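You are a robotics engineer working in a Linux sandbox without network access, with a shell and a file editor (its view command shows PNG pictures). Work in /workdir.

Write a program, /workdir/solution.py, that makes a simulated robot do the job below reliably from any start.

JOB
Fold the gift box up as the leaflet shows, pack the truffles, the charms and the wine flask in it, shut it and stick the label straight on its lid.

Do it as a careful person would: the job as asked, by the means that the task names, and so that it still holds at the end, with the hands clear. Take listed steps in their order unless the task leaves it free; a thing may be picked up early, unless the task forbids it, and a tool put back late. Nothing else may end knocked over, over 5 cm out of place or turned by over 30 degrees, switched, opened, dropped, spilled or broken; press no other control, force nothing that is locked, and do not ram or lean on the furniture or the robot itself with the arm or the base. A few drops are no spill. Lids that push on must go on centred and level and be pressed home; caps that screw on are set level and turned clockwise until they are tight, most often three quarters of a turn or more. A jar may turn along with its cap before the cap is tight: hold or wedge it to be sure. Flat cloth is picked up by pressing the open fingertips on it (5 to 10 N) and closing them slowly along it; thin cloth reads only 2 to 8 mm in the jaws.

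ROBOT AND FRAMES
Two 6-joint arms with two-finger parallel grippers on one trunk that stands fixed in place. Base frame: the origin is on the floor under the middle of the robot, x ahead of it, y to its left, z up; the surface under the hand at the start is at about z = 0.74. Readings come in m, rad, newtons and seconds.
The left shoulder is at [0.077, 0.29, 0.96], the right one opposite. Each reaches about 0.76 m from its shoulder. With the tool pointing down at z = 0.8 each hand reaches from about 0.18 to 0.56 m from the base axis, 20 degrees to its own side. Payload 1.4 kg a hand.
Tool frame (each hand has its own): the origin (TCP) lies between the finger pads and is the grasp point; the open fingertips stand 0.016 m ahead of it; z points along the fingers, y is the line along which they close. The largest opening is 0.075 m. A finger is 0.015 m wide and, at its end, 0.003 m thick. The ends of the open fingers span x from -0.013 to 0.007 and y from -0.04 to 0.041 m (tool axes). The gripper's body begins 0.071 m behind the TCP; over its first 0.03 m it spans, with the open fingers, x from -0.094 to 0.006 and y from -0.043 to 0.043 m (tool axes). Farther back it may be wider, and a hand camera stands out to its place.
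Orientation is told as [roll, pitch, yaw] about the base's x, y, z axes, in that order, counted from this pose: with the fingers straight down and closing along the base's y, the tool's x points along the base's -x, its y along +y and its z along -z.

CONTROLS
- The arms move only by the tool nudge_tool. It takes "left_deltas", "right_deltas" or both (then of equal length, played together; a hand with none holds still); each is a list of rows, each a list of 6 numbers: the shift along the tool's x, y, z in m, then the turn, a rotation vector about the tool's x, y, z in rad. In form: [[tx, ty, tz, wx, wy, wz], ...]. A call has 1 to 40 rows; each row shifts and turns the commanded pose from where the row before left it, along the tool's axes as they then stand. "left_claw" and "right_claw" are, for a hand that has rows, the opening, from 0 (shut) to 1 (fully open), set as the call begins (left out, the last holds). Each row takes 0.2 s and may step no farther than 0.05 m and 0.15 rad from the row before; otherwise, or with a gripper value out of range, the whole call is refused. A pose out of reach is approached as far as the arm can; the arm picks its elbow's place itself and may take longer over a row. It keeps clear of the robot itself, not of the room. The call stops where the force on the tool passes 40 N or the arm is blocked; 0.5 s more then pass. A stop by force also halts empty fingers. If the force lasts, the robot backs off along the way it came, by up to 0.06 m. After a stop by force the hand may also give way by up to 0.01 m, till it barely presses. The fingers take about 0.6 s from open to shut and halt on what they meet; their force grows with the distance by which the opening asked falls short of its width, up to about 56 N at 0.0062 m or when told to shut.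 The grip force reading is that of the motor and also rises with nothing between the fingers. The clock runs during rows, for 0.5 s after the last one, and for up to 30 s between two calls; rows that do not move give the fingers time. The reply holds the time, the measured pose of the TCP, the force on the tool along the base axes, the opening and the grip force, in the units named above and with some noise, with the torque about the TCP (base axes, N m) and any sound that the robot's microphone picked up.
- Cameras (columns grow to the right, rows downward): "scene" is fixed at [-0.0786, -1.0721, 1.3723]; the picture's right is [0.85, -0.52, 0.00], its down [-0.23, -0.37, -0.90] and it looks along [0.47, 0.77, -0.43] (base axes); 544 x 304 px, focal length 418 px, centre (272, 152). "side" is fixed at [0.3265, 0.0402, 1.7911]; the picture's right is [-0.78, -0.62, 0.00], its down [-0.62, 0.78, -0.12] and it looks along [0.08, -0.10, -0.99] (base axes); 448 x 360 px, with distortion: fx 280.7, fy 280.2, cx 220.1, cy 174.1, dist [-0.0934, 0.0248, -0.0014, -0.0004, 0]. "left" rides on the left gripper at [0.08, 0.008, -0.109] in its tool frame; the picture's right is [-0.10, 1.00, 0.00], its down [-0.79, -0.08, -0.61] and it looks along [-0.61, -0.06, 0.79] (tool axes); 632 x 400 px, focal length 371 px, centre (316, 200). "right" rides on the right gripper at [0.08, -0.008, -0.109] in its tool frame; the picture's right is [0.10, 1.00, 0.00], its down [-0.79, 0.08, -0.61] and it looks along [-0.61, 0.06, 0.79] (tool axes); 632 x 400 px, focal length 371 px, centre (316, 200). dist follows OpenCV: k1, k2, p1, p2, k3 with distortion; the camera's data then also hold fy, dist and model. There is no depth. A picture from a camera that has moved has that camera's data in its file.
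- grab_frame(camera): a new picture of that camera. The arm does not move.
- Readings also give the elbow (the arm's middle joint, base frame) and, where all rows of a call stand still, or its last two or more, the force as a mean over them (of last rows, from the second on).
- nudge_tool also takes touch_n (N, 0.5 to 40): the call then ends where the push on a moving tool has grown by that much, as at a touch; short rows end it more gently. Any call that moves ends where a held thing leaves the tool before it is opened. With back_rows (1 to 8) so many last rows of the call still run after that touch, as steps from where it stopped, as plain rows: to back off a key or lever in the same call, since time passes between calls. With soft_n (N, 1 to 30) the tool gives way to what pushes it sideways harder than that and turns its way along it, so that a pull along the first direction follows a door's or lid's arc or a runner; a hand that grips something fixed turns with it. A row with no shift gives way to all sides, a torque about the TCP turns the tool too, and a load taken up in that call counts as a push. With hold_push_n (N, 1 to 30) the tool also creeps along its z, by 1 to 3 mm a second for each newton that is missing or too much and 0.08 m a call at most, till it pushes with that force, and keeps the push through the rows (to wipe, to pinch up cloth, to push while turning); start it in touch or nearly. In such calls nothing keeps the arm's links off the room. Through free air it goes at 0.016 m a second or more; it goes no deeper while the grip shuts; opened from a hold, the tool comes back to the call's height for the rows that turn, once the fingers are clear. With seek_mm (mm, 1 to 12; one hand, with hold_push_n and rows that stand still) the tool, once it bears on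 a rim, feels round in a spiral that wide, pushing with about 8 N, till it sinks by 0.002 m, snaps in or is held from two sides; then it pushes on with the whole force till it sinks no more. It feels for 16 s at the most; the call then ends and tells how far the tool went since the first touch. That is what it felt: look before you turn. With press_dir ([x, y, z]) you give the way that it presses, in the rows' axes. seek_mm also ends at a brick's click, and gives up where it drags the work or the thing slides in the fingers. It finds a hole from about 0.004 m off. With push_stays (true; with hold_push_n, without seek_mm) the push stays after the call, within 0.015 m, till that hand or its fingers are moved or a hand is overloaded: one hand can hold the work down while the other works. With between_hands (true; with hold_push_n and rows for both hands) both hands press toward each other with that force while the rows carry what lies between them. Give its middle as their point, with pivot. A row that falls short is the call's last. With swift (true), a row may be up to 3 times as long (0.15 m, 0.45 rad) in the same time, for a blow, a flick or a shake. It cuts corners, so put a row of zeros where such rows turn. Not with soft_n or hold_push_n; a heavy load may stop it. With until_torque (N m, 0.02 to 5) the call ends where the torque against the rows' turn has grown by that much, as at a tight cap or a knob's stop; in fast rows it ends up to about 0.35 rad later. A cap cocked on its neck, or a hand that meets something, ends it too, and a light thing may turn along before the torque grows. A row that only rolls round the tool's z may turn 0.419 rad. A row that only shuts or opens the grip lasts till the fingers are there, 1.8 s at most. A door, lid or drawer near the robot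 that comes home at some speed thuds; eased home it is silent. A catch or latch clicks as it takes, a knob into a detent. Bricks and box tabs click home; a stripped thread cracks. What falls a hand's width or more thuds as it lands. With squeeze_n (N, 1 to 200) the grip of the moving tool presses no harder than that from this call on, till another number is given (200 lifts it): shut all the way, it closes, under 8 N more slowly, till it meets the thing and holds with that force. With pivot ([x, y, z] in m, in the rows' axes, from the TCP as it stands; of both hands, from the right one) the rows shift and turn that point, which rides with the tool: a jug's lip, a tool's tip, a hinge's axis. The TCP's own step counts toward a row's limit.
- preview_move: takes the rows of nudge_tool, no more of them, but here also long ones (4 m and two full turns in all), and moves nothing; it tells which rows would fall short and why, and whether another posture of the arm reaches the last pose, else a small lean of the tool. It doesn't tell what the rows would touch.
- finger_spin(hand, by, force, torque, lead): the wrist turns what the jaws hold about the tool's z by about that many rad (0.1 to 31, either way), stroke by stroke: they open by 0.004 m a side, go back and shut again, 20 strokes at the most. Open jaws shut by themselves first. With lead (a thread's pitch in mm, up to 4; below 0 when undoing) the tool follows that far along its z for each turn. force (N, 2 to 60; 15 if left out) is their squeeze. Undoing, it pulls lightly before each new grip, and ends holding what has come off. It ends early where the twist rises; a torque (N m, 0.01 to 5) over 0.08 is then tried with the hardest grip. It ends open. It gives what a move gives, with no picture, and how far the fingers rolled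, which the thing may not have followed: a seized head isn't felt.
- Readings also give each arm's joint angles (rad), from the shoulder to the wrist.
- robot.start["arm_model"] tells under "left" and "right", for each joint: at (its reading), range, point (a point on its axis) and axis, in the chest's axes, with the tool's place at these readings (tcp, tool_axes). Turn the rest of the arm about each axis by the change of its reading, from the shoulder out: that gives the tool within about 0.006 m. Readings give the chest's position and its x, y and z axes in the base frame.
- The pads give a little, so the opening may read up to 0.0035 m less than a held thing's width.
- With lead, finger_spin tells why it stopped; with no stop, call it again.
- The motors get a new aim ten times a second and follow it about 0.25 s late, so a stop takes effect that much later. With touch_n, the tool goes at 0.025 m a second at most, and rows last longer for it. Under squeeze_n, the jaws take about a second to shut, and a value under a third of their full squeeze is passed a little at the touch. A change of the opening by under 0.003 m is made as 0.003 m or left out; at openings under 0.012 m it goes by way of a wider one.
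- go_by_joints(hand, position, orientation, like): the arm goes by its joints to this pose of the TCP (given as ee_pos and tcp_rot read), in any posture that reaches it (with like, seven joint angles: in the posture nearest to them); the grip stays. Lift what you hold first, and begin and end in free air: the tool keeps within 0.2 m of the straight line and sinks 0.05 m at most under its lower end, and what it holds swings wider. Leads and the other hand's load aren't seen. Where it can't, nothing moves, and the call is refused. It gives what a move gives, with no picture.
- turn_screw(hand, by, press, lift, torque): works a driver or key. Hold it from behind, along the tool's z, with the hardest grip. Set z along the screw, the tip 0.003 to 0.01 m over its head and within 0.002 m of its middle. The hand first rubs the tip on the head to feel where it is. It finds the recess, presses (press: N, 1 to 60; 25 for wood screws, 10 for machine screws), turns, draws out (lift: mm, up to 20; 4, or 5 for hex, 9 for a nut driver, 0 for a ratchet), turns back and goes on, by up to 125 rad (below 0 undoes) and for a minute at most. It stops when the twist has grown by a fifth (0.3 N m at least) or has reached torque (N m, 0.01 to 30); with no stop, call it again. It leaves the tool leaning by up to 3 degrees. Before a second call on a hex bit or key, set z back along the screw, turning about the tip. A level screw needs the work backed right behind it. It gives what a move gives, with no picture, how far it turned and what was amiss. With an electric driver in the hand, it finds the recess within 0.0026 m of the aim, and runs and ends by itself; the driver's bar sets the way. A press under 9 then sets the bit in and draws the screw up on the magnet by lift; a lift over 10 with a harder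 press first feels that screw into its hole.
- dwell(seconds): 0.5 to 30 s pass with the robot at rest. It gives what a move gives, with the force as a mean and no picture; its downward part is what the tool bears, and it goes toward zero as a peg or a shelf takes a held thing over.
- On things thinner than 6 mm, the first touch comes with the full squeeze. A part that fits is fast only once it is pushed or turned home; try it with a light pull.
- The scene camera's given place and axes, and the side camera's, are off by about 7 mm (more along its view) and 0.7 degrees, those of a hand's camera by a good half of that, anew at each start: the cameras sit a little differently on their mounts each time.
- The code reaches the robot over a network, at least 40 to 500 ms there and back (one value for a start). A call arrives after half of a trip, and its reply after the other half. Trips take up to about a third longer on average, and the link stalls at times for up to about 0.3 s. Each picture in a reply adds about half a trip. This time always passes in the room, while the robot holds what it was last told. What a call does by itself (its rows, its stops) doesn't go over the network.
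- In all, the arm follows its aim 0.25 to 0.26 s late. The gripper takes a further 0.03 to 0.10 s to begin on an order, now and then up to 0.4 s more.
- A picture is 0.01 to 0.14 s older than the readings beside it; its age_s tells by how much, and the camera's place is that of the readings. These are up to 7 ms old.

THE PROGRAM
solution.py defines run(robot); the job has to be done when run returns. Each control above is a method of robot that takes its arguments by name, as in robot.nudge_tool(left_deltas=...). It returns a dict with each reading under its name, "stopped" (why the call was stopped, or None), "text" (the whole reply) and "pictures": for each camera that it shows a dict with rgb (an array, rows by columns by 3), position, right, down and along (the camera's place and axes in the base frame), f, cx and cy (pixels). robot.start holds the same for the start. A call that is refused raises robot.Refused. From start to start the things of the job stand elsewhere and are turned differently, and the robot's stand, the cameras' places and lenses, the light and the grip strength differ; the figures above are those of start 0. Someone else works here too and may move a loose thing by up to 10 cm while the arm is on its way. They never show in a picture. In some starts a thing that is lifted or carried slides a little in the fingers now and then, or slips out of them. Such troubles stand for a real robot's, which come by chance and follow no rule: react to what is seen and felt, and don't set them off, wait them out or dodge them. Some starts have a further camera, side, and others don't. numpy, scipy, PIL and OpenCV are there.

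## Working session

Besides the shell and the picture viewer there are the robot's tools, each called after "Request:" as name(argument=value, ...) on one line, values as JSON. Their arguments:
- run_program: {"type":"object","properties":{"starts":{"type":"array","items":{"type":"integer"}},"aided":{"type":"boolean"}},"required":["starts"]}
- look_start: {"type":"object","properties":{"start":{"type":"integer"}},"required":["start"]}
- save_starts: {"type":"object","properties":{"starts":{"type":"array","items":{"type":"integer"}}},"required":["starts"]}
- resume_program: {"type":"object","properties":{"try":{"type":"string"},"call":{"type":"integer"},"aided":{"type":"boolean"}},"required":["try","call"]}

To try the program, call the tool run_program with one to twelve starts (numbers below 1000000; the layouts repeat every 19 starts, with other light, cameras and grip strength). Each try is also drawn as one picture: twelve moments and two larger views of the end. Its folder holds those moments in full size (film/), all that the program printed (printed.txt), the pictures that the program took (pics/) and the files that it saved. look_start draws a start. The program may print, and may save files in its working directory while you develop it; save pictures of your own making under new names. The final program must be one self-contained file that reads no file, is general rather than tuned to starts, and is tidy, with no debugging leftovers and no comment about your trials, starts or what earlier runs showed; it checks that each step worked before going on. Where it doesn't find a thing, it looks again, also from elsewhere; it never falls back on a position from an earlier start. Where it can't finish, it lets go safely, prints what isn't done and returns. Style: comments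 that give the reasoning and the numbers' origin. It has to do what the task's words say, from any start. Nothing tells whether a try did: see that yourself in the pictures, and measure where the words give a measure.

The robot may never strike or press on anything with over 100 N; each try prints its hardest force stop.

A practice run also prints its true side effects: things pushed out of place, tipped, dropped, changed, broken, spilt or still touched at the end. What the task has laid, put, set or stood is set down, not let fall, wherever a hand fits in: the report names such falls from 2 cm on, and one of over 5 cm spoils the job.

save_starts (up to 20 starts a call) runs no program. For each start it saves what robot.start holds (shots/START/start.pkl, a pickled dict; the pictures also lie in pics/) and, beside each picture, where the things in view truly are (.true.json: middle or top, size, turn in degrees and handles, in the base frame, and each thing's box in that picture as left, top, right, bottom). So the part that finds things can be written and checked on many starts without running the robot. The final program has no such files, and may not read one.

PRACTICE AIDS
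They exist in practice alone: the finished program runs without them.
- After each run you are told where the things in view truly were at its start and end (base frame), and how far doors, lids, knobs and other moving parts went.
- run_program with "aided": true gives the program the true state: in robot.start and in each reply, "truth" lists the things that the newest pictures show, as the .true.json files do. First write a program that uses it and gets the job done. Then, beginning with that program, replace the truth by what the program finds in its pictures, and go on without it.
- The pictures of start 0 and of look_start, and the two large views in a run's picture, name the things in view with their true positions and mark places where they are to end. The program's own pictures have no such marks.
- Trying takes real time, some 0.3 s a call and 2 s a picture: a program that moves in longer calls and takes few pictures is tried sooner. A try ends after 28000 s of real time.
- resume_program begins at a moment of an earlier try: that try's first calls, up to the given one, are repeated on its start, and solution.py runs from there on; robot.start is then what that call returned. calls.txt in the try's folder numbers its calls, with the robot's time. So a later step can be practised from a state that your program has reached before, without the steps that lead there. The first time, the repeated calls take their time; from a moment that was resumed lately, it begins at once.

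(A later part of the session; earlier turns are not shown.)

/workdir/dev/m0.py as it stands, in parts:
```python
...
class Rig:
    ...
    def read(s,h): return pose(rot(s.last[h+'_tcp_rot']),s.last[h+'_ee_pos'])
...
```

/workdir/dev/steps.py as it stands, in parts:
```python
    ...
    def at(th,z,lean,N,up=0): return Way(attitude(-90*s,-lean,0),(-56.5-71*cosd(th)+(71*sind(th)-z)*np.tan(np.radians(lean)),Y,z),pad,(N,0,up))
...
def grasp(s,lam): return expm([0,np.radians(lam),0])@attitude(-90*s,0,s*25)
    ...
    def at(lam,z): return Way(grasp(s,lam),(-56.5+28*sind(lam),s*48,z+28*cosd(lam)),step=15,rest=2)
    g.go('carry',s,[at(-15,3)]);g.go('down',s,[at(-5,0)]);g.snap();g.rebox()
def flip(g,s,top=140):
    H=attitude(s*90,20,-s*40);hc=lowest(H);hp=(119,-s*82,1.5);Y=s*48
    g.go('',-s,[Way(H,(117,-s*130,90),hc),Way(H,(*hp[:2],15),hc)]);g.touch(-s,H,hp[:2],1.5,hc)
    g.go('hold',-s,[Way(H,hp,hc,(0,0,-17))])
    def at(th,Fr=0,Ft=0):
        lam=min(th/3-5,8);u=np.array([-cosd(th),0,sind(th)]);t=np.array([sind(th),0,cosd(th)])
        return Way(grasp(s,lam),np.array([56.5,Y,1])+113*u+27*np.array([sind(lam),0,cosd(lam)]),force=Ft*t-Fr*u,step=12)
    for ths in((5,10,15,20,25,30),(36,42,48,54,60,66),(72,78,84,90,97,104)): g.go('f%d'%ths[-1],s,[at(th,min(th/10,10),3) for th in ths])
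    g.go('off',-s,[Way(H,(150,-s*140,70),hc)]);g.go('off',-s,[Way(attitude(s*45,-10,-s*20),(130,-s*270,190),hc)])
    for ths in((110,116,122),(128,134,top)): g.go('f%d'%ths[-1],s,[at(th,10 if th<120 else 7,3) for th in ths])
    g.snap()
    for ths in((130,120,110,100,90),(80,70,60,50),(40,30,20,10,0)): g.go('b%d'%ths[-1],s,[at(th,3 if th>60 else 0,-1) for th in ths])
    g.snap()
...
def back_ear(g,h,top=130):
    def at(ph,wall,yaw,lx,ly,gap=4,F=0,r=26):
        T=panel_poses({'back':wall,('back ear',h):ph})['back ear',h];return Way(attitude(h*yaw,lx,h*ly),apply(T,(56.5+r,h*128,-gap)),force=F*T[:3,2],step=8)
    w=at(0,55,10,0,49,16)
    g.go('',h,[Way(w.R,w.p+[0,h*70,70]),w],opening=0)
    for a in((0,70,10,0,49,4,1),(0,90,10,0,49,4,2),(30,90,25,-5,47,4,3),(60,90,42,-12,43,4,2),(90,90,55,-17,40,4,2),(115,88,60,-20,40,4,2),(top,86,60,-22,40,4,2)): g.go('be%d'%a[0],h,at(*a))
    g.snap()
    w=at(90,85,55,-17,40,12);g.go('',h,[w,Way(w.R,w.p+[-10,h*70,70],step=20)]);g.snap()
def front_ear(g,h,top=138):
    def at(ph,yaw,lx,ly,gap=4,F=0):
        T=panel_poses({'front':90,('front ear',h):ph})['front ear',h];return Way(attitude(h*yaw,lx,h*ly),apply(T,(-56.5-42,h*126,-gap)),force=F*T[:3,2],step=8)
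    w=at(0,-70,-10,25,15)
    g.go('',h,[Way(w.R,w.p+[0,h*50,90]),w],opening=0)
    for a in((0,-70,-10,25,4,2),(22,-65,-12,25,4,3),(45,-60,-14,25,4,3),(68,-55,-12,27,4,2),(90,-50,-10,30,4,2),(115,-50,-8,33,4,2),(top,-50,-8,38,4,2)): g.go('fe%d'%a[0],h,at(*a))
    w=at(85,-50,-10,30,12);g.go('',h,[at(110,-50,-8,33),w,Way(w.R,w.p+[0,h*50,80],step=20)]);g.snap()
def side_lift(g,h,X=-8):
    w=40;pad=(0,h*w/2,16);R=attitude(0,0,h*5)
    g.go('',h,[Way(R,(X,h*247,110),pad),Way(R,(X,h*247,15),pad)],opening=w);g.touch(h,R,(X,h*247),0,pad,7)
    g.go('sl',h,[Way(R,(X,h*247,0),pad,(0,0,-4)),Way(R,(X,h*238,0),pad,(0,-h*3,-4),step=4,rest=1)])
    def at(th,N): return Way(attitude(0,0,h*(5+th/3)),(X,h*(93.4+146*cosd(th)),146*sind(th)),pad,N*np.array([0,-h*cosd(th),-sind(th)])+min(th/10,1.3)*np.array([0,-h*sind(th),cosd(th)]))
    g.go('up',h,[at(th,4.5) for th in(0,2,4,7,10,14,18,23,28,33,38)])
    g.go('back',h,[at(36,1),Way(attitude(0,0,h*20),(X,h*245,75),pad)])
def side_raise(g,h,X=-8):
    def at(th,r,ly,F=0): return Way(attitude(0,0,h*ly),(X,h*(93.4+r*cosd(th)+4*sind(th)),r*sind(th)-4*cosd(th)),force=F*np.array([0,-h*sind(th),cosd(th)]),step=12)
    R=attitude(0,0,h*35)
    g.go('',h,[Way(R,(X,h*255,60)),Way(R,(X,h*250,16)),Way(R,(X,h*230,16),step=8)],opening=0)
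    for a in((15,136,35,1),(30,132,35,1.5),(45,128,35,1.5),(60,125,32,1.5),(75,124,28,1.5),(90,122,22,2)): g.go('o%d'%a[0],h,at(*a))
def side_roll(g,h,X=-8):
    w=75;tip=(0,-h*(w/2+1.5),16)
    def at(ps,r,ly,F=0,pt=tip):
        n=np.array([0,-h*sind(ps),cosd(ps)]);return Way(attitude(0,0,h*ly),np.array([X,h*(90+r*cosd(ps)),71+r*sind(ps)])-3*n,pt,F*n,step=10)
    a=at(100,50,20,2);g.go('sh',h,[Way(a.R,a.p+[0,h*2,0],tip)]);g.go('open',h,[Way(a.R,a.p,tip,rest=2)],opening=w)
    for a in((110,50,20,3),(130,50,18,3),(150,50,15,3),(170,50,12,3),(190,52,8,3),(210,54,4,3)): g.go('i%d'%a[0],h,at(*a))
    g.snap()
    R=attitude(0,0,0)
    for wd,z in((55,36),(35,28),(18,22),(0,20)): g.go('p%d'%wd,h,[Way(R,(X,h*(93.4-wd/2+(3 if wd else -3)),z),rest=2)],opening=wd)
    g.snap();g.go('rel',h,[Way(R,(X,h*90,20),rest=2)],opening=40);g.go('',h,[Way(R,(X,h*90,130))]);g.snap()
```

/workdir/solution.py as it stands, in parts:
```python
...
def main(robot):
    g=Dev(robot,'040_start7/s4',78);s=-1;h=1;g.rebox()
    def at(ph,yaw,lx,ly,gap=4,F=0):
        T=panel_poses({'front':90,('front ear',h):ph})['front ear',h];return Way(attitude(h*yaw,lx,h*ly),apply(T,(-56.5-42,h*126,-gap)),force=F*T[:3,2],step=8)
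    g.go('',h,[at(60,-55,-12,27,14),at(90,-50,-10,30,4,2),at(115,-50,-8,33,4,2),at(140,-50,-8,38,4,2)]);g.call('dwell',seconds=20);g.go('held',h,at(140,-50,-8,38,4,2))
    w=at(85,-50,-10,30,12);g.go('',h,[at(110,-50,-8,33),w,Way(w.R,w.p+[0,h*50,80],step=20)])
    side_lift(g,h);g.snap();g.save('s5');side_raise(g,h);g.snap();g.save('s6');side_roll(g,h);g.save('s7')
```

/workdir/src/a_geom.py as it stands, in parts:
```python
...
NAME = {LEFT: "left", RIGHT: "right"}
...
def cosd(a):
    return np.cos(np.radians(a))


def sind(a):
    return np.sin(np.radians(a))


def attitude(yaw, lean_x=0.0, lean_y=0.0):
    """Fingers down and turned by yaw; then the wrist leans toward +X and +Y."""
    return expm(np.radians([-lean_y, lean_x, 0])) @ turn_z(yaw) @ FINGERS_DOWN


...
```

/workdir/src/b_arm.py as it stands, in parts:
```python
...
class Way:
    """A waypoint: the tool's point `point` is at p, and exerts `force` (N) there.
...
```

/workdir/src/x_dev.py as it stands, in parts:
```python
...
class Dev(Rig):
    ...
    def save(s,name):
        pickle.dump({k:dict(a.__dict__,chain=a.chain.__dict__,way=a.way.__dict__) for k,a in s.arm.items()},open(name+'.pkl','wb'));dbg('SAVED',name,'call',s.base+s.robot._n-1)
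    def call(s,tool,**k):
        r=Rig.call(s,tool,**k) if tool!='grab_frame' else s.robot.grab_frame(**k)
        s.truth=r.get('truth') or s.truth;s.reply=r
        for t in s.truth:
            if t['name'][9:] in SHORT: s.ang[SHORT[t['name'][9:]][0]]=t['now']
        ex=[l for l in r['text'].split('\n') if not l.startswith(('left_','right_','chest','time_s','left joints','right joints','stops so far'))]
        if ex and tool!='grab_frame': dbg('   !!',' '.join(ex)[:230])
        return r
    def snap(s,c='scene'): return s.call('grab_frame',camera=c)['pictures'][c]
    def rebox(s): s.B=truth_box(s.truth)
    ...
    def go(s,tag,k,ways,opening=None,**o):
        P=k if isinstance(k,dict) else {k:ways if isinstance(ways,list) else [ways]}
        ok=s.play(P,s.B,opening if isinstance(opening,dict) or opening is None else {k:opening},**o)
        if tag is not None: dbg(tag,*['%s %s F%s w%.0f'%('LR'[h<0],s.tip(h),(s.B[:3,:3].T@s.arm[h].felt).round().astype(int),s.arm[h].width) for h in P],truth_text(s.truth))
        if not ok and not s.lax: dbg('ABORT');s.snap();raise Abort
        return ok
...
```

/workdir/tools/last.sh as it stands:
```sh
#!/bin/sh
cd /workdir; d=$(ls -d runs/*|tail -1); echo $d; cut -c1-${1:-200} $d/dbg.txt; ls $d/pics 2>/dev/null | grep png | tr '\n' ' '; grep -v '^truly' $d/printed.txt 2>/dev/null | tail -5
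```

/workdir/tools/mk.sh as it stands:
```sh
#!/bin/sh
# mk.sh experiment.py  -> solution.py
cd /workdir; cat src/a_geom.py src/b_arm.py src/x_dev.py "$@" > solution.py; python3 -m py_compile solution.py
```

Request:
resume_program(try="040_start7", call=78, aided=true)

```text
start 7: the program ran to its end; ended at 198 s after 35 calls; force stops 0; side effects: gift box front is still touched; picture: runs/041_start7/film.png
truly, at the start (base frame, m): gift box middle [0.383, 0.024, 0.741], turned -70.0 degrees; truffles middle [0.388, 0.352, 0.753], turned 74.0 degrees; gift box inside top [0.387, 0.026, 0.743], turned -70.0 degrees; charms middle [0.47, 0.328, 0.753], turned 74.0 degrees; wine flask middle [0.307, 0.376, 0.755], turned 164.0 degrees; label middle [0.395, -0.358, 0.815], turned -105.0 degrees; gift box left inner wall middle [0.313, 0.218, 0.741], turned to 0.0 degrees (shut 90.0, open 0.0); gift box left wall top middle [0.326, 0.182, 0.741], turned to 0.0 degrees (shut 90.0, open 0.0); gift box left outer wall middle [0.339, 0.146, 0.741], turned to -0.0 degrees (shut 90.0, open 0.0); gift box front wall middle [0.297, -0.007, 0.741], turned to 0.0 degrees (shut 90.0, open 0.0); gift box right front ear middle [0.338, -0.115, 0.741], turned to -0.0 degrees (shut 90.0, open 0.0); gift box left back ear middle [0.429, 0.164, 0.741], turned to 0.0 degrees (shut 90.0, open 0.0); gift box left front ear middle [0.259, 0.101, 0.741], turned to -0.0 degrees (shut 90.0, open 0.0); gift tray middle [0.388, 0.352, 0.746], turned 74.0 degrees; gift box right outer wall middle [0.428, -0.097, 0.741], turned to -0.0 degrees (shut 90.0, open 0.0); gift box left lid wing middle [0.517, 0.189, 0.741], turned to 0.0 degrees (shut 90.0, open 0.0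)
truly, at the end (base frame, m): gift box middle [0.318, 0.005, 0.741], turned -90.0 degrees; truffles middle [0.388, 0.352, 0.753], turned 74.0 degrees; gift box inside top [0.322, 0.005, 0.743], turned -90.0 degrees; charms middle [0.47, 0.328, 0.753], turned 74.0 degrees; wine flask middle [0.307, 0.376, 0.755], turned 164.0 degrees; label middle [0.395, -0.358, 0.815], turned -105.0 degrees; gift box front wall middle [0.261, 0.004, 0.777], turned to 89.3 degrees (shut 90.0, open 0.0); gift box right front ear middle [0.261, -0.111, 0.776], turned to -0.5 degrees (shut 90.0, open 0.0); gift box right outer wall middle [0.318, -0.124, 0.742], turned to 0.0 degrees (shut 90.0, open 0.0); gift box left front ear middle [0.286, 0.099, 0.776], turned to 79.9 degrees (shut 90.0, open 0.0); gift box left back ear middle [0.374, 0.109, 0.781], turned to 54.8 degrees (shut 90.0, open 0.0); gift box left lid wing middle [0.44, 0.113, 0.849], turned to 1.1 degrees (shut 90.0, open 0.0); gift box right wall top middle [0.318, -0.163, 0.742], turned to -0.0 degrees (shut 90.0, open 0.0); gift box back wall middle [0.393, 0.005, 0.772], turned to 58.6 degrees (shut 90.0, open 0.0); gift box right back ear middle [0.392, -0.11, 0.771], turned to 0.1 degrees (shut 90.0, open 0.0); gift box left outer wall middle [0.318, 0.134, 0.742], turned to 1.1 degrees (shut 90.0, open 0.0)
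truly, parts that move: gift box left inner wall turns from 90 (shut) to 0 (open) degrees: 0 at the start, -1.3 to 0 on the way, -1.1 at the end; gift box left wall top turns from 90 (shut) to 0 (open) degrees: 0 at the start, -1.3 to 0 on the way, -1.1 at the end; gift box left outer wall turns from 90 (shut) to 0 (open) degrees: -0 at the start, -0 to 1.3 on the way, 1.1 at the end; gift box front wall turns from 90 (shut) to 0 (open) degrees: 0 at the start, 0 to 134.8 on the way, 89.3 at the end; gift box right front ear turns from 90 (shut) to 0 (open) degrees: -0 at the start, -0.5 to -0 on the way, -0.5 at the end; gift box left back ear turns from 90 (shut) to 0 (open) degrees: 0 at the start, -0.3 to 122.4 on the way, 54.8 at the end; gift box left front ear turns from 90 (shut) to 0 (open) degrees: -0 at the start, -0.5 to 134.2 on the way, 79.9 at the end; gift box right outer wall turns from 90 (shut) to 0 (open) degrees: -0 at the start, -0 to 0.3 on the way, 0 at the end
```

```bash
/workdir/tools/last.sh
```

```text
runs/041_start7
 L [-34.1  64.1  43.8] F[0 2 1] w0 B=59 F=89 box(318 5 741 y0 t0) lbe=62 lfe=134
held L [-34.4  63.9  43.7] F[1 0 0] w0 B=59 F=89 box(318 5 741 y0 t0) lbe=62 lfe=134
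 L [-23.2 156.5 121.5] F[ 0 -1 -1] w0 B=59 F=89 box(318 5 741 y0 t0) lbe=62 lfe=80
 L [ -8.8 246.8  15.4] F[0 0 2] w40 F=89 box(318 5 741 y0 t0) lbe=62 lfe=80
  touch 1 dz -1.0 Fz 10.8
sl L [ -7.7 236.6  -0.4] F[1 4 3] w40 B=59 F=89 box(318 5 741 y0 t0) lbe=62 lfe=80
up L [ -7.3 195.5  91.5] F[-1  0 -1] w40 B=59 F=89 box(318 5 741 y0 t0) lbe=62 lfe=80
back L [ -8.8 245.2  75.4] F[ 2  0 -1] w40 B=59 F=89 box(318 5 741 y0 t0) lfe=80
SAVED s5 call 88
 L [ -9.8 230.7  15.4] F[ 1  0 -1] w0 B=59 F=89 box(318 5 741 y0 t0)
o15 L [ -9.4 224.5  31.9] F[0 1 0] w0 B=59 F=89 box(318 5 741 y0 t0) lfe=80
o30 L [ -9.4 206.7  64.7] F[-3 -2  1] w0 B=59 F=89 box(318 5 741 y0 t0) lbe=62 lfe=80
o45 L [ -8.8 182.9  90.9] F[-1  0  0] w0 B=59 F=89 box(318 5 741 y0 t0) lbe=62 lfe=80
o60 L [ -9.4 154.8 109.1] F[2 0 0] w0 F=89 box(318 5 741 y0 t0) lbe=62 lfe=80
o75 L [ -8.4 123.9 120.4] F[ 1  0 -1] w0 B=59 F=89 box(318 5 741 y0 t0) lbe=62 lfe=80
o90 L [ -7.9  90.4 124.6] F[0 0 0] w0 B=59 F=89 box(318 5 741 y0 t0) lbe=62 lfe=80
SAVED s6 call 96
sh L [ -8.2  86.1 121.0] F[ 1 -1  1] w0 B=59 F=89 box(318 5 741 y0 t0) lbe=62 lfe=80
open L [ -8.6  84.6 120.1] F[ 0  0 -1] w75 B=59 F=89 box(318 5 741 y0 t0) lbe=62 lfe=80
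i110 L [ -7.1  70.4 120.7] F[-2  1  2] w75 B=59 F=89 box(318 5 741 y0 t0) lbe=62 lfe=80
i130 L [ -7.0  56.6 111.8] F[2 0 0] w75 B=59 F=89 box(318 5 741 y0 t0) lbe=62 lfe=80
i150 L [-7.0 47.2 97.1] F[-2  1  0] w75 B=59 F=89 box(318 5 741 y0 t0) lbe=62 lfe=80
i170 L [-7.5 44.2 78.9] F[-1  1  0] w75 B=59 F=89 box(318 5 741 y0 t0) lbe=62 lfe=80
i190 L [-7.9 44.7 61.1] F[-1  1  0] w75 B=59 F=89 box(318 5 741 y0 t0) lbe=62 lfe=80
i210 L [-10.0  51.7  42.7] F[-1  2  0] w75 B=59 F=89 box(318 5 741 y0 t0) lbe=62 lfe=80
p55 L [-8.5 69.1 35.8] F[0 1 0] w55 B=59 F=89 box(318 5 741 y0 t0) lbe=62 lfe=82
p35 L [-9.0 79.8 27.7] F[ 1 -1  0] w35 B=59 F=89 box(318 5 741 y0 t0) lbe=62 lfe=81
p18 L [-8.3 88.4 21.9] F[0 0 1] w18 B=59 F=89 box(318 5 741 y0 t0) lbe=58 lfe=81
p0 L [-8.0 89.2 21.2] F[ 0 -2  4] w2 B=59 F=89 box(318 5 741 y0 t0) lbe=58 lfe=89
rel L [-8.6 88.7 21.4] F[-1  1  1] w40 B=59 F=89 box(318 5 741 y0 t0) lbe=55 lfe=80
 L [-11.4  89.4 129.2] F[-1  0 -2] w40 B=59 F=89 box(318 5 741 y0 t0) lbe=55 lfe=80
SAVED s7 call 113
101_scene.png 113_scene.png 122_scene.png 131_scene.png 136_scene.png 139_scene.png 
```

```bash
cd /workdir; cat dev/e9.py | cut -c1-260 | head -40; for d in runs/01[5-9]* runs/02[0-2]*; do echo $d $(grep -c . $d/dbg.txt) $(grep -o '[lr]o=[0-9]*' $d/dbg.txt | sort -t= -k2 -n | tail -1); done
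```

```text
def run(robot):
    g=Rig3(robot);g.load('/workdir/runs/018_start7/state.pkl');T=(0,0,.016);pt=(0,.0375,.016);X=-20
    g.loc['left'][2]-=.003
    R=Rx(-np.radians(15))@R0
    g.at(left=(R,[X,252,10],pt),right=(Rx(.7)@R0,[35,-65,1],T,(0,0,-12)));g.at('dn',left=(R,[X,246,0],pt,(0,0,-2)),v=.003,still=2)
    g.at('in',left=(R,[X,232,0],pt,(0,-3,-2)),v=.004,still=1)
    for y,z in((228,20),(218,50),(200,80),(175,105),(145,118),(120,122),(100,125)): r=g.at('',left=(R,[X,y,z],pt),v=.01)
    dbg('== at',angles(r))
    for y,z in((145,118),(180,105),(215,80),(250,70)): g.at('',left=(R,[X,y,z],pt),v=.01)
    def arc(a,r=130): a=np.radians(a);return [X,93.4+r*np.cos(a),r*np.sin(a)]
    g.at(left=(R,[X,260,170],pt));R=Rx(-np.radians(40))@R0
    g.at(left=(R,[X,260,170]),left_claw=0,still=3);r=g.at('== free',left=(R,arc(25,150)));prev=30
    for a in(100,120,140,160):
        for b in range(prev,a+1,10): r=g.at('',left=(R,arc(b)),v=.015)
        r=robot.dwell(seconds=1);dbg('== at',a,angles(r),r['left_force']);prev=max(30,a-80)
        for b in range(a,prev-1,-20): r=g.at('== rel %d'%b,left=(R,arc(b)),v=.015)
        if r['stopped']: return
    r=robot.dwell(seconds=25);dbg('==',angles(r));g.save()
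runs/015_start7 35
runs/016_start7 36
runs/017_start7 39
runs/018_start7 89 lo=19
runs/019_start7 78 lo=56
runs/020_start7 86 lo=149
runs/021_start7 83 lo=142
runs/022_start7 93
```

```bash
cd /workdir; python3 - <<'E'
t=open('dev/steps.py').read()
t=t.replace("""    g.go('up',h,[at(th,4.5) for th in(0,2,4,7,10,14,18,23,28,33,38)])""","""    g.go('in',h,[Way(R,(X,h*239.5,0),pad,(0,-h*n,-3),rest=1) for n in(4,5.5)])
    g.go('up',h,[at(th,5.5) for th in(1.5,3,5,7,10)]);g.go('up',h,[at(th,5) for th in(14,18,23,28,33,38)])""").replace("w=40;pad=(0,h*w/2,16);R=attitude(0,0,h*5)","w=40;pad=(0,h*w/2,16);R=attitude(0,0,h*6)").replace("h*(5+th/3)","h*(6+th/3)")
t=t.replace("""    g.go('back',h,[at(36,1),Way(attitude(0,0,h*20),(X,h*245,75),pad)])""","""    g.go('back',h,[at(36,1),Way(attitude(0,0,h*20),(X,h*245,75),pad)]);g.snap()
    if g.ang[NAME[h][0]+'o']<4: raise Abort""")
open('dev/steps.py','w').write(t)
E
cat > dev/g4.py <<'E'
def main(robot):
    g=Dev(robot,'041_start7/s5',87);s=-1;h=1;g.rebox();g.go(None,h,[Way(attitude(0,0,6),(0,240,110))]);g.snap('left')
    side_lift(g,h);g.save('s5');side_raise(g,h);g.snap();g.save('s6');side_roll(g,h);g.save('s7')
E
tools/mk.sh dev/steps.py dev/g4.py
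```

```text
(no output)
```

Request:
resume_program(try="041_start7", call=87, aided=true)

```text
start 7: the program ran to its end; ended at 183 s after 10 calls; force stops 0; side effects: gift box front is still touched; picture: runs/042_start7/film.png
truly, at the start (base frame, m): gift box middle [0.383, 0.024, 0.741], turned -70.0 degrees; truffles middle [0.388, 0.352, 0.753], turned 74.0 degrees; gift box inside top [0.387, 0.026, 0.743], turned -70.0 degrees; charms middle [0.47, 0.328, 0.753], turned 74.0 degrees; wine flask middle [0.307, 0.376, 0.755], turned 164.0 degrees; label middle [0.395, -0.358, 0.815], turned -105.0 degrees; gift box left inner wall middle [0.313, 0.218, 0.741], turned to 0.0 degrees (shut 90.0, open 0.0); gift box left wall top middle [0.326, 0.182, 0.741], turned to 0.0 degrees (shut 90.0, open 0.0); gift box left outer wall middle [0.339, 0.146, 0.741], turned to -0.0 degrees (shut 90.0, open 0.0); gift box front wall middle [0.297, -0.007, 0.741], turned to 0.0 degrees (shut 90.0, open 0.0); gift box right front ear middle [0.338, -0.115, 0.741], turned to -0.0 degrees (shut 90.0, open 0.0); gift box left back ear middle [0.429, 0.164, 0.741], turned to 0.0 degrees (shut 90.0, open 0.0); gift box left front ear middle [0.259, 0.101, 0.741], turned to -0.0 degrees (shut 90.0, open 0.0); gift tray middle [0.388, 0.352, 0.746], turned 74.0 degrees; gift box right outer wall middle [0.428, -0.097, 0.741], turned to -0.0 degrees (shut 90.0, open 0.0); gift box left lid wing middle [0.517, 0.189, 0.741], turned to 0.0 degrees (shut 90.0, open 0.0)
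truly, at the end (base frame, m): gift box middle [0.318, 0.004, 0.741], turned -90.0 degrees; truffles middle [0.388, 0.352, 0.753], turned 74.0 degrees; gift box inside top [0.322, 0.004, 0.743], turned -90.0 degrees; charms middle [0.47, 0.328, 0.753], turned 74.0 degrees; wine flask middle [0.307, 0.376, 0.755], turned 164.0 degrees; label middle [0.395, -0.358, 0.815], turned -105.0 degrees; gift box front wall middle [0.261, 0.004, 0.777], turned to 89.3 degrees (shut 90.0, open 0.0); gift box right front ear middle [0.261, -0.111, 0.776], turned to -0.5 degrees (shut 90.0, open 0.0); gift box left inner wall middle [0.318, 0.21, 0.743], turned to 0.1 degrees (shut 90.0, open 0.0); gift box right outer wall middle [0.318, -0.125, 0.742], turned to 0.0 degrees (shut 90.0, open 0.0); gift box left wall top middle [0.318, 0.172, 0.742], turned to 0.9 degrees (shut 90.0, open 0.0); gift box right wall top middle [0.318, -0.164, 0.742], turned to -0.0 degrees (shut 90.0, open 0.0); gift box left outer wall middle [0.318, 0.133, 0.742], turned to 0.6 degrees (shut 90.0, open 0.0); gift box back wall middle [0.393, 0.004, 0.772], turned to 58.6 degrees (shut 90.0, open 0.0); gift box right back ear middle [0.392, -0.111, 0.771], turned to 0.1 degrees (shut 90.0, open 0.0); gift box left front ear middle [0.286, 0.099, 0.776], turned to 79.9 degrees (shut 90.0, open 0.0)
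truly, parts that move: gift box left inner wall turns from 90 (shut) to 0 (open) degrees: 0 at the start, -1.3 to 7.3 on the way, 0.1 at the end; gift box left wall top turns from 90 (shut) to 0 (open) degrees: 0 at the start, -1.3 to 7.6 on the way, 0.9 at the end; gift box left outer wall turns from 90 (shut) to 0 (open) degrees: -0 at the start, -0 to 2.5 on the way, 0.6 at the end; gift box front wall turns from 90 (shut) to 0 (open) degrees: 0 at the start, 0 to 89.3 on the way, 89.3 at the end; gift box right front ear turns from 90 (shut) to 0 (open) degrees: -0 at the start, -0.5 to -0 on the way, -0.5 at the end; gift box left back ear turns from 90 (shut) to 0 (open) degrees: 0 at the start, 0 to 62.3 on the way, 62.2 at the end; gift box left front ear turns from 90 (shut) to 0 (open) degrees: -0 at the start, -0 to 134.2 on the way, 79.9 at the end; gift box right outer wall turns from 90 (shut) to 0 (open) degrees: -0 at the start, -0 to 0.1 on the way, 0 at the end
```

```bash
/workdir/tools/last.sh
```

```text
runs/042_start7
 L [ -8.5 246.1  15.7] F[ 0 -1  1] w40 F=89 box(318 5 741 y0 t0) lbe=62 lfe=80
  touch 1 dz 0.3 Fz 7.0
sl L [ -7.1 236.5   0.1] F[3 4 4] w40 B=59 F=89 box(318 5 741 y0 t0) lbe=62 lfe=80
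in L [ -7.1 235.6  -0.3] F[1 6 3] w40 B=59 F=89 box(318 5 741 y0 t0) lbe=62 lfe=80
up L [ -6.6 232.7  24.9] F[ 2  4 -1] w40 B=59 F=89 box(318 4 741 y0 t0) lbe=62 lfe=80 li=7 lo=2 lt=8
up L [ -7.2 194.6  92.1] F[-3  0 -1] w40 B=59 F=89 box(318 4 741 y0 t0) lbe=62 lfe=80
back L [ -8.7 243.9  75.5] F[ 0 -1  0] w40 B=59 F=89 box(318 4 741 y0 t0) lfe=80
116_left.png 125_scene.png 
```

```bash
cd /workdir; python3 - <<'E'
t=open('dev/steps.py').read()
t=t.replace("hp=(119,-s*82,1.5)","hp=(112,-s*82,1.5)").replace("(72,78,84,90,97,104)","(72,78,84,90,96,102)").replace("[Way(H,hp,hc,(0,0,-17))]","[Way(H,hp,hc,(0,0,-19))]")
t=t.replace("""    g.snap()
    for ths in((130,120""","""    for i in range(2): g.call('dwell',seconds=30)
    g.snap()
    for ths in((130,120""").replace("(80,70,60,50),(40,30,20,10,0))","(80,70,60,50,40,30,20,10,0))")
t=t.replace("def flip(g,s,top=140)","def flip(g,s,top=143)")
a=t.index('def side_lift');b=t.index('def side_roll')
t=t[:a]+'''def hold(s,th=0,F=10,Y=48,side=0):
    lam=0;return Way(grasp(s,lam),(56.5-113*cosd(th),s*Y,28+113*sind(th)),force=(0,side,-F),step=15)
def side_raise(g,h,X=-20):
    s=-h
    def at(th,r,ly,F=0,N=0): return Way(attitude(0,0,h*ly),(X,h*(93.4+r*cosd(th)+4*sind(th)),r*sind(th)-4*cosd(th)),force=F*np.array([0,-h*sind(th),cosd(th)])+[0,-h*N,0],step=12)
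    R=attitude(0,0,h*35)
    g.go('tilt',{s:[hold(s,22,0)],h:[Way(R,(X,h*255,90))]},None,opening={h:0})
    g.go('under',h,[Way(R,(X,h*252,12)),Way(R,(X,h*222,12),step=8)])
    g.go('lower',{s:[hold(s,11,0),hold(s,0,10)],h:[at(9,130,35,.5,1),at(14,130,35,1,1)]},None)
    for a in((30,128,35,1.5),(45,126,35,1.5),(60,124,32,1.5),(75,122,28,1.5),(90,120,22,2)): g.go('o%d'%a[0],h,at(*a))
'''+t[b:]
open('dev/steps.py','w').write(t)
E
cat > dev/g5.py <<'E'
def main(robot):
    g=Dev(robot,'039_start7/s2',39);s=-1;h=1;g.rebox()
    flip(g,s);g.rebox();g.go('hold',s,hold(s));g.save('s3')
    back_ear(g,1);g.rebox();front_ear(g,1);g.save('s4')
    side_raise(g,h);g.snap();g.save('s6');side_roll(g,h);g.save('s7')
E
sed -i "s/    g.snap()\n    w=at(90,85/XX/" dev/steps.py; python3 - <<'E'
t=open('/workdir/dev/steps.py').read()
t=t.replace("""    g.snap()
    w=at(90,85""","""    g.call('dwell',seconds=20)
    w=at(90,85""").replace("    w=at(85,-50,-10,30,12);g.go('',h,[at(110","    g.call('dwell',seconds=20);w=at(85,-50,-10,30,12);g.go('',h,[at(110")
t=t.replace("g.go('be%d'%a[0],h,at(*a))","g.go('be%d'%a[0] if a[0] in(90,top) else None,h,at(*a))").replace("g.go('fe%d'%a[0],h,at(*a))","g.go('fe%d'%a[0] if a[0]==top else None,h,at(*a))")
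open('/workdir/dev/steps.py','w').write(t)
E
tools/mk.sh dev/steps.py dev/g5.py
```

```text
(no output)
```

Request:
resume_program(try="039_start7", call=39, aided=true)

```text
start 7: the program ran to its end; ended at 259 s after 65 calls; force stops 0; side effects: gift box front is still touched; gift box left inner is still touched; picture: runs/043_start7/film.png
truly, at the start (base frame, m): gift box middle [0.383, 0.024, 0.741], turned -70.0 degrees; truffles middle [0.388, 0.352, 0.753], turned 74.0 degrees; gift box inside top [0.387, 0.026, 0.743], turned -70.0 degrees; charms middle [0.47, 0.328, 0.753], turned 74.0 degrees; wine flask middle [0.307, 0.376, 0.755], turned 164.0 degrees; label middle [0.395, -0.358, 0.815], turned -105.0 degrees; gift box left inner wall middle [0.313, 0.218, 0.741], turned to 0.0 degrees (shut 90.0, open 0.0); gift box left wall top middle [0.326, 0.182, 0.741], turned to 0.0 degrees (shut 90.0, open 0.0); gift box left outer wall middle [0.339, 0.146, 0.741], turned to -0.0 degrees (shut 90.0, open 0.0); gift box front wall middle [0.297, -0.007, 0.741], turned to 0.0 degrees (shut 90.0, open 0.0); gift box right front ear middle [0.338, -0.115, 0.741], turned to -0.0 degrees (shut 90.0, open 0.0); gift box left back ear middle [0.429, 0.164, 0.741], turned to 0.0 degrees (shut 90.0, open 0.0); gift box left front ear middle [0.259, 0.101, 0.741], turned to -0.0 degrees (shut 90.0, open 0.0); gift tray middle [0.388, 0.352, 0.746], turned 74.0 degrees; gift box right outer wall middle [0.428, -0.097, 0.741], turned to -0.0 degrees (shut 90.0, open 0.0); gift box left lid wing middle [0.517, 0.189, 0.741], turned to 0.0 degrees (shut 90.0, open 0.0)
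truly, at the end (base frame, m): gift box middle [0.317, 0.003, 0.742], turned -89.0 degrees; truffles middle [0.388, 0.352, 0.753], turned 74.0 degrees; gift box inside top [0.321, 0.003, 0.743], turned -89.0 degrees; charms middle [0.47, 0.328, 0.753], turned 74.0 degrees; wine flask middle [0.307, 0.376, 0.755], turned 164.0 degrees; label middle [0.395, -0.358, 0.815], turned -105.0 degrees; gift box left inner wall middle [0.315, 0.095, 0.821], turned to 70.8 degrees (shut 90.0, open 0.0); gift box left wall top middle [0.315, 0.129, 0.809], turned to 31.5 degrees (shut 90.0, open 0.0); gift box front wall middle [0.26, 0.002, 0.777], turned to 89.3 degrees (shut 90.0, open 0.0); gift box right front ear middle [0.261, -0.113, 0.776], turned to 0.0 degrees (shut 90.0, open 0.0); gift box left front ear middle [0.284, 0.094, 0.776], turned to 87.2 degrees (shut 90.0, open 0.0); gift box left outer wall middle [0.315, 0.113, 0.774], turned to 62.8 degrees (shut 90.0, open 0.0); gift box left back ear middle [0.361, 0.099, 0.783], turned to 77.2 degrees (shut 90.0, open 0.0); gift box right outer wall middle [0.318, -0.126, 0.742], turned to 0.5 degrees (shut 90.0, open 0.0); gift box left lid wing middle [0.417, 0.113, 0.859], turned to 1.0 degrees (shut 90.0, open 0.0); gift box right wall top middle [0.319, -0.165, 0.742], turned to -0.0 degrees (shut 90.0, open 0.0)
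truly, parts that move: gift box left inner wall turns from 90 (shut) to 0 (open) degrees: 0 at the start, 0 to 124.1 on the way, 70.8 at the end; gift box left wall top turns from 90 (shut) to 0 (open) degrees: 0 at the start, 0 to 60.9 on the way, 31.5 at the end; gift box left outer wall turns from 90 (shut) to 0 (open) degrees: -0 at the start, -0 to 90.4 on the way, 62.8 at the end; gift box front wall turns from 90 (shut) to 0 (open) degrees: 0 at the start, -37.5 to 90.3 on the way, 89.3 at the end; gift box right front ear turns from 90 (shut) to 0 (open) degrees: -0 at the start, -0 to -0 on the way, 0 at the end; gift box left back ear turns from 90 (shut) to 0 (open) degrees: 0 at the start, 0 to 124.8 on the way, 77.2 at the end; gift box left front ear turns from 90 (shut) to 0 (open) degrees: -0 at the start, -0 to 134.1 on the way, 87.2 at the end; gift box right outer wall turns from 90 (shut) to 0 (open) degrees: -0 at the start, -3.1 to 0.5 on the way, 0.5 at the end
```

```bash
/workdir/tools/last.sh
```

```text
runs/043_start7
 L [112.0  81.9  16.1] F[-3  1  2] w0 F=82 box(305 3 743 y0 t1)
  touch 1 dz 1.4 Fz 12.9
hold L [112.5  86.4  -2.1] F[ 1  0 24] w0 F=82 box(305 3 743 y0 t1)
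f30 R [-37.7 -50.7  84.5] F[-6 -3  0] w2 B=25 F=67 L=3 box(314 0 773 y2 t28)
f66 R [ 18.3 -51.0 129.3] F[-6 -2  2] w2 B=65 F=32 box(341 0 794 y2 t65)
f102 R [ 71.2 -50.9 136.0] F[-4  0 10] w2 B=92 F=10 box(366 1 798 y3 t92)
off L [149.6 140.1  70.6] F[-1  0 -1] w0 F=9 box(367 1 798 y2 t92)
off L [129.2 269.5 189.4] F[ 0 -1 -2] w0 B=92 F=9 box(367 1 798 y2 t92)
f122 R [117.1 -47.9 122.7] F[-2 -2  7] w2 B=119 F=-20 box(393 2 791 y1 t119)
f143 R [138.5 -47.5  98.7] F[ 0 -2 13] w2 B=138 F=-38 box(402 3 780 y0 t138) ro=-3
b90 R [ 56.7 -47.3 139.3] F[3 0 2] w2 B=93 F=6 box(357 1 799 y0 t93)
b0 R [-57.0 -44.8  29.1] F[0 0 3] w2 B=66 F=84 box(310 6 742 y1 t1)
hold R [-59.3 -48.0  26.8] F[-3  0  9] w2 B=66 F=90 box(311 6 741 y1 t0)
SAVED s3 call 56
 L [ 85.3 127.6  14.6] F[0 1 1] w0 B=66 F=90 box(311 6 741 y1 t0)
be90 L [17.6 93.0 29.3] F[ 1  2 -2] w0 B=80 F=90 box(311 6 741 y1 t0) lbe=91
be130 L [28.9 68.3 32.2] F[-1  1  2] w0 B=70 F=90 box(311 6 741 y1 t0) lbe=125
 L [ 10.8 172.7  99.4] F[1 0 0] w0 B=70 F=90 box(311 6 741 y1 t0) lbe=74
 L [-73.4 126.1  43.7] F[-1  2  1] w0 B=70 F=90 box(311 6 741 y1 t0) lbe=74
fe138 L [-32.4  66.5  43.9] F[2 1 0] w0 B=71 F=90 box(314 5 741 y0 t0) lbe=74 lfe=134
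 L [-20.9 156.9 122.9] F[-2  0 -1] w0 B=71 F=90 box(314 4 741 y0 t0) lbe=74 lfe=80
SAVED s4 call 78
tilt R [-47.0 -45.9  69.9] F[1 2 0] w2 L [-20.5 255.7  90.0] F[-2 -1  1] w0 B=70 F=68 box(320 7 763 y1 t22) lfe=80
under L [-18.3 226.4   9.5] F[ 0  3 -1] w0 B=70 F=71 box(319 -2 763 y0 t19) lfe=80 lo=3
lower R [-58.1 -54.8  26.4] F[ 0 -3 18] w2 L [-22.0 219.1  29.5] F[1 2 0] w0 B=70 F=90 box(316 -3 741 y0 t0) lfe=80 li=7 lo=11 lt=8
o30 L [-21.4 204.8  61.9] F[ 2  2 -2] w0 B=70 F=90 box(316 -3 741 y0 t0) lfe=80 li=12 lo=19 lt=13
o45 L [-20.2 183.6  87.5] F[-2  1  0] w0 B=70 F=89 box(316 -3 741 y0 t0) lbe=74 lfe=81 li=14 lo=27 lt=20
o60 L [-20.3 156.3 107.6] F[-3  1 -1] w0 B=70 F=89 box(316 -2 741 y0 t0) lbe=74 lfe=85 li=11 lo=44 lt=18
o75 L [-20.9 126.0 118.9] F[ 0  0 -1] w0 B=70 F=90 box(316 -2 741 y0 t0) lbe=76 lfe=87 li=11 lo=60 lt=17
o90 L [-20.4  92.8 122.9] F[-3  2 -1] w0 B=70 F=90 box(316 -2 741 y0 t0) lbe=84 lfe=88 li=10 lo=77 lt=16
SAVED s6 call 87
sh L [-10.2  87.0 121.0] F[-2  2  0] w0 B=70 F=90 box(316 -2 741 y0 t0) lbe=78 lfe=88 li=6 lo=64 lt=11
open L [ -9.3  85.9 120.0] F[1 1 0] w75 B=69 F=90 box(316 -2 741 y0 t0) lbe=87 lfe=89 li=6 lo=83 lt=12
i110 L [ -7.6  71.6 121.4] F[-3  2  0] w75 B=69 F=90 box(316 -2 741 y0 t0) lbe=90 lfe=90 li=6 lo=90 lt=12
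i130 L [ -7.9  56.7 114.3] F[-2  3  2] w75 B=69 F=90 box(316 -2 741 y0 t0) lbe=91 lfe=90 li=14 lo=90 lt=22
i150 L [ -7.8  45.0 100.4] F[-1  2  3] w75 B=69 F=90 box(316 -2 741 y0 t0) lbe=93 lfe=90 li=16 lo=90 lt=42
i170 L [-8.3 39.8 83.3] F[-1  1  3] w75 B=69 F=90 box(316 -2 741 y0 t0) lbe=93 lfe=89 li=23 lo=89 lt=61
i190 L [-8.8 41.3 64.5] F[0 0 2] w75 B=69 F=90 box(316 -2 741 y0 t0) lbe=93 lfe=89 li=54 lo=89 lt=59
i210 L [-9.9 44.3 46.6] F[-2  0  4] w75 B=69 F=90 box(316 -2 741 y0 t0) lbe=90 lfe=89 li=84 lo=89 lt=50
p55 L [-8.9 64.1 37.2] F[1 0 2] w55 B=69 F=90 box(316 -2 741 y0 t0) lbe=89 lfe=89 li=89 lo=88 lt=47
p35 L [-8.8 68.7 33.9] F[ 2 -3 13] w36 B=69 F=90 box(316 -2 741 y0 t0) lbe=89 lfe=90 li=106 lo=89 lt=41
p18 L [-10.4  74.6  32.2] F[ 1 -4 20] w26 B=69 F=90 box(316 -2 741 y0 t0) lbe=89 lfe=90 li=116 lo=90 lt=40
p0 L [-9.9 80.3 29.9] F[ 3 -1 20] w13 B=69 F=90 box(316 -2 741 y0 t0) lbe=90 lfe=90 li=124 lo=90 lt=49
rel L [-9.1 69.9 24.8] F[ 0 -4  6] w41 B=69 F=90 box(316 0 741 y0 t0) lbe=89 lfe=90 li=110 lo=89 lt=37
   !! stopped in row 3 (left hand): the held thing left the tool; the commanded pose is now the measured one
 L [-9.1 88.5 89.5] F[ 0 -1  0] w40 F=89 box(317 3 742 y1 t0) lbe=77 lfe=87 li=71 lo=63 lt=31
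ABORT
051_scene.png 069_scene.png 072_scene.png 086_scene.png 099_scene.png 109_scene.png 118_scene.png 123_scene.png 126_scene.png 
```

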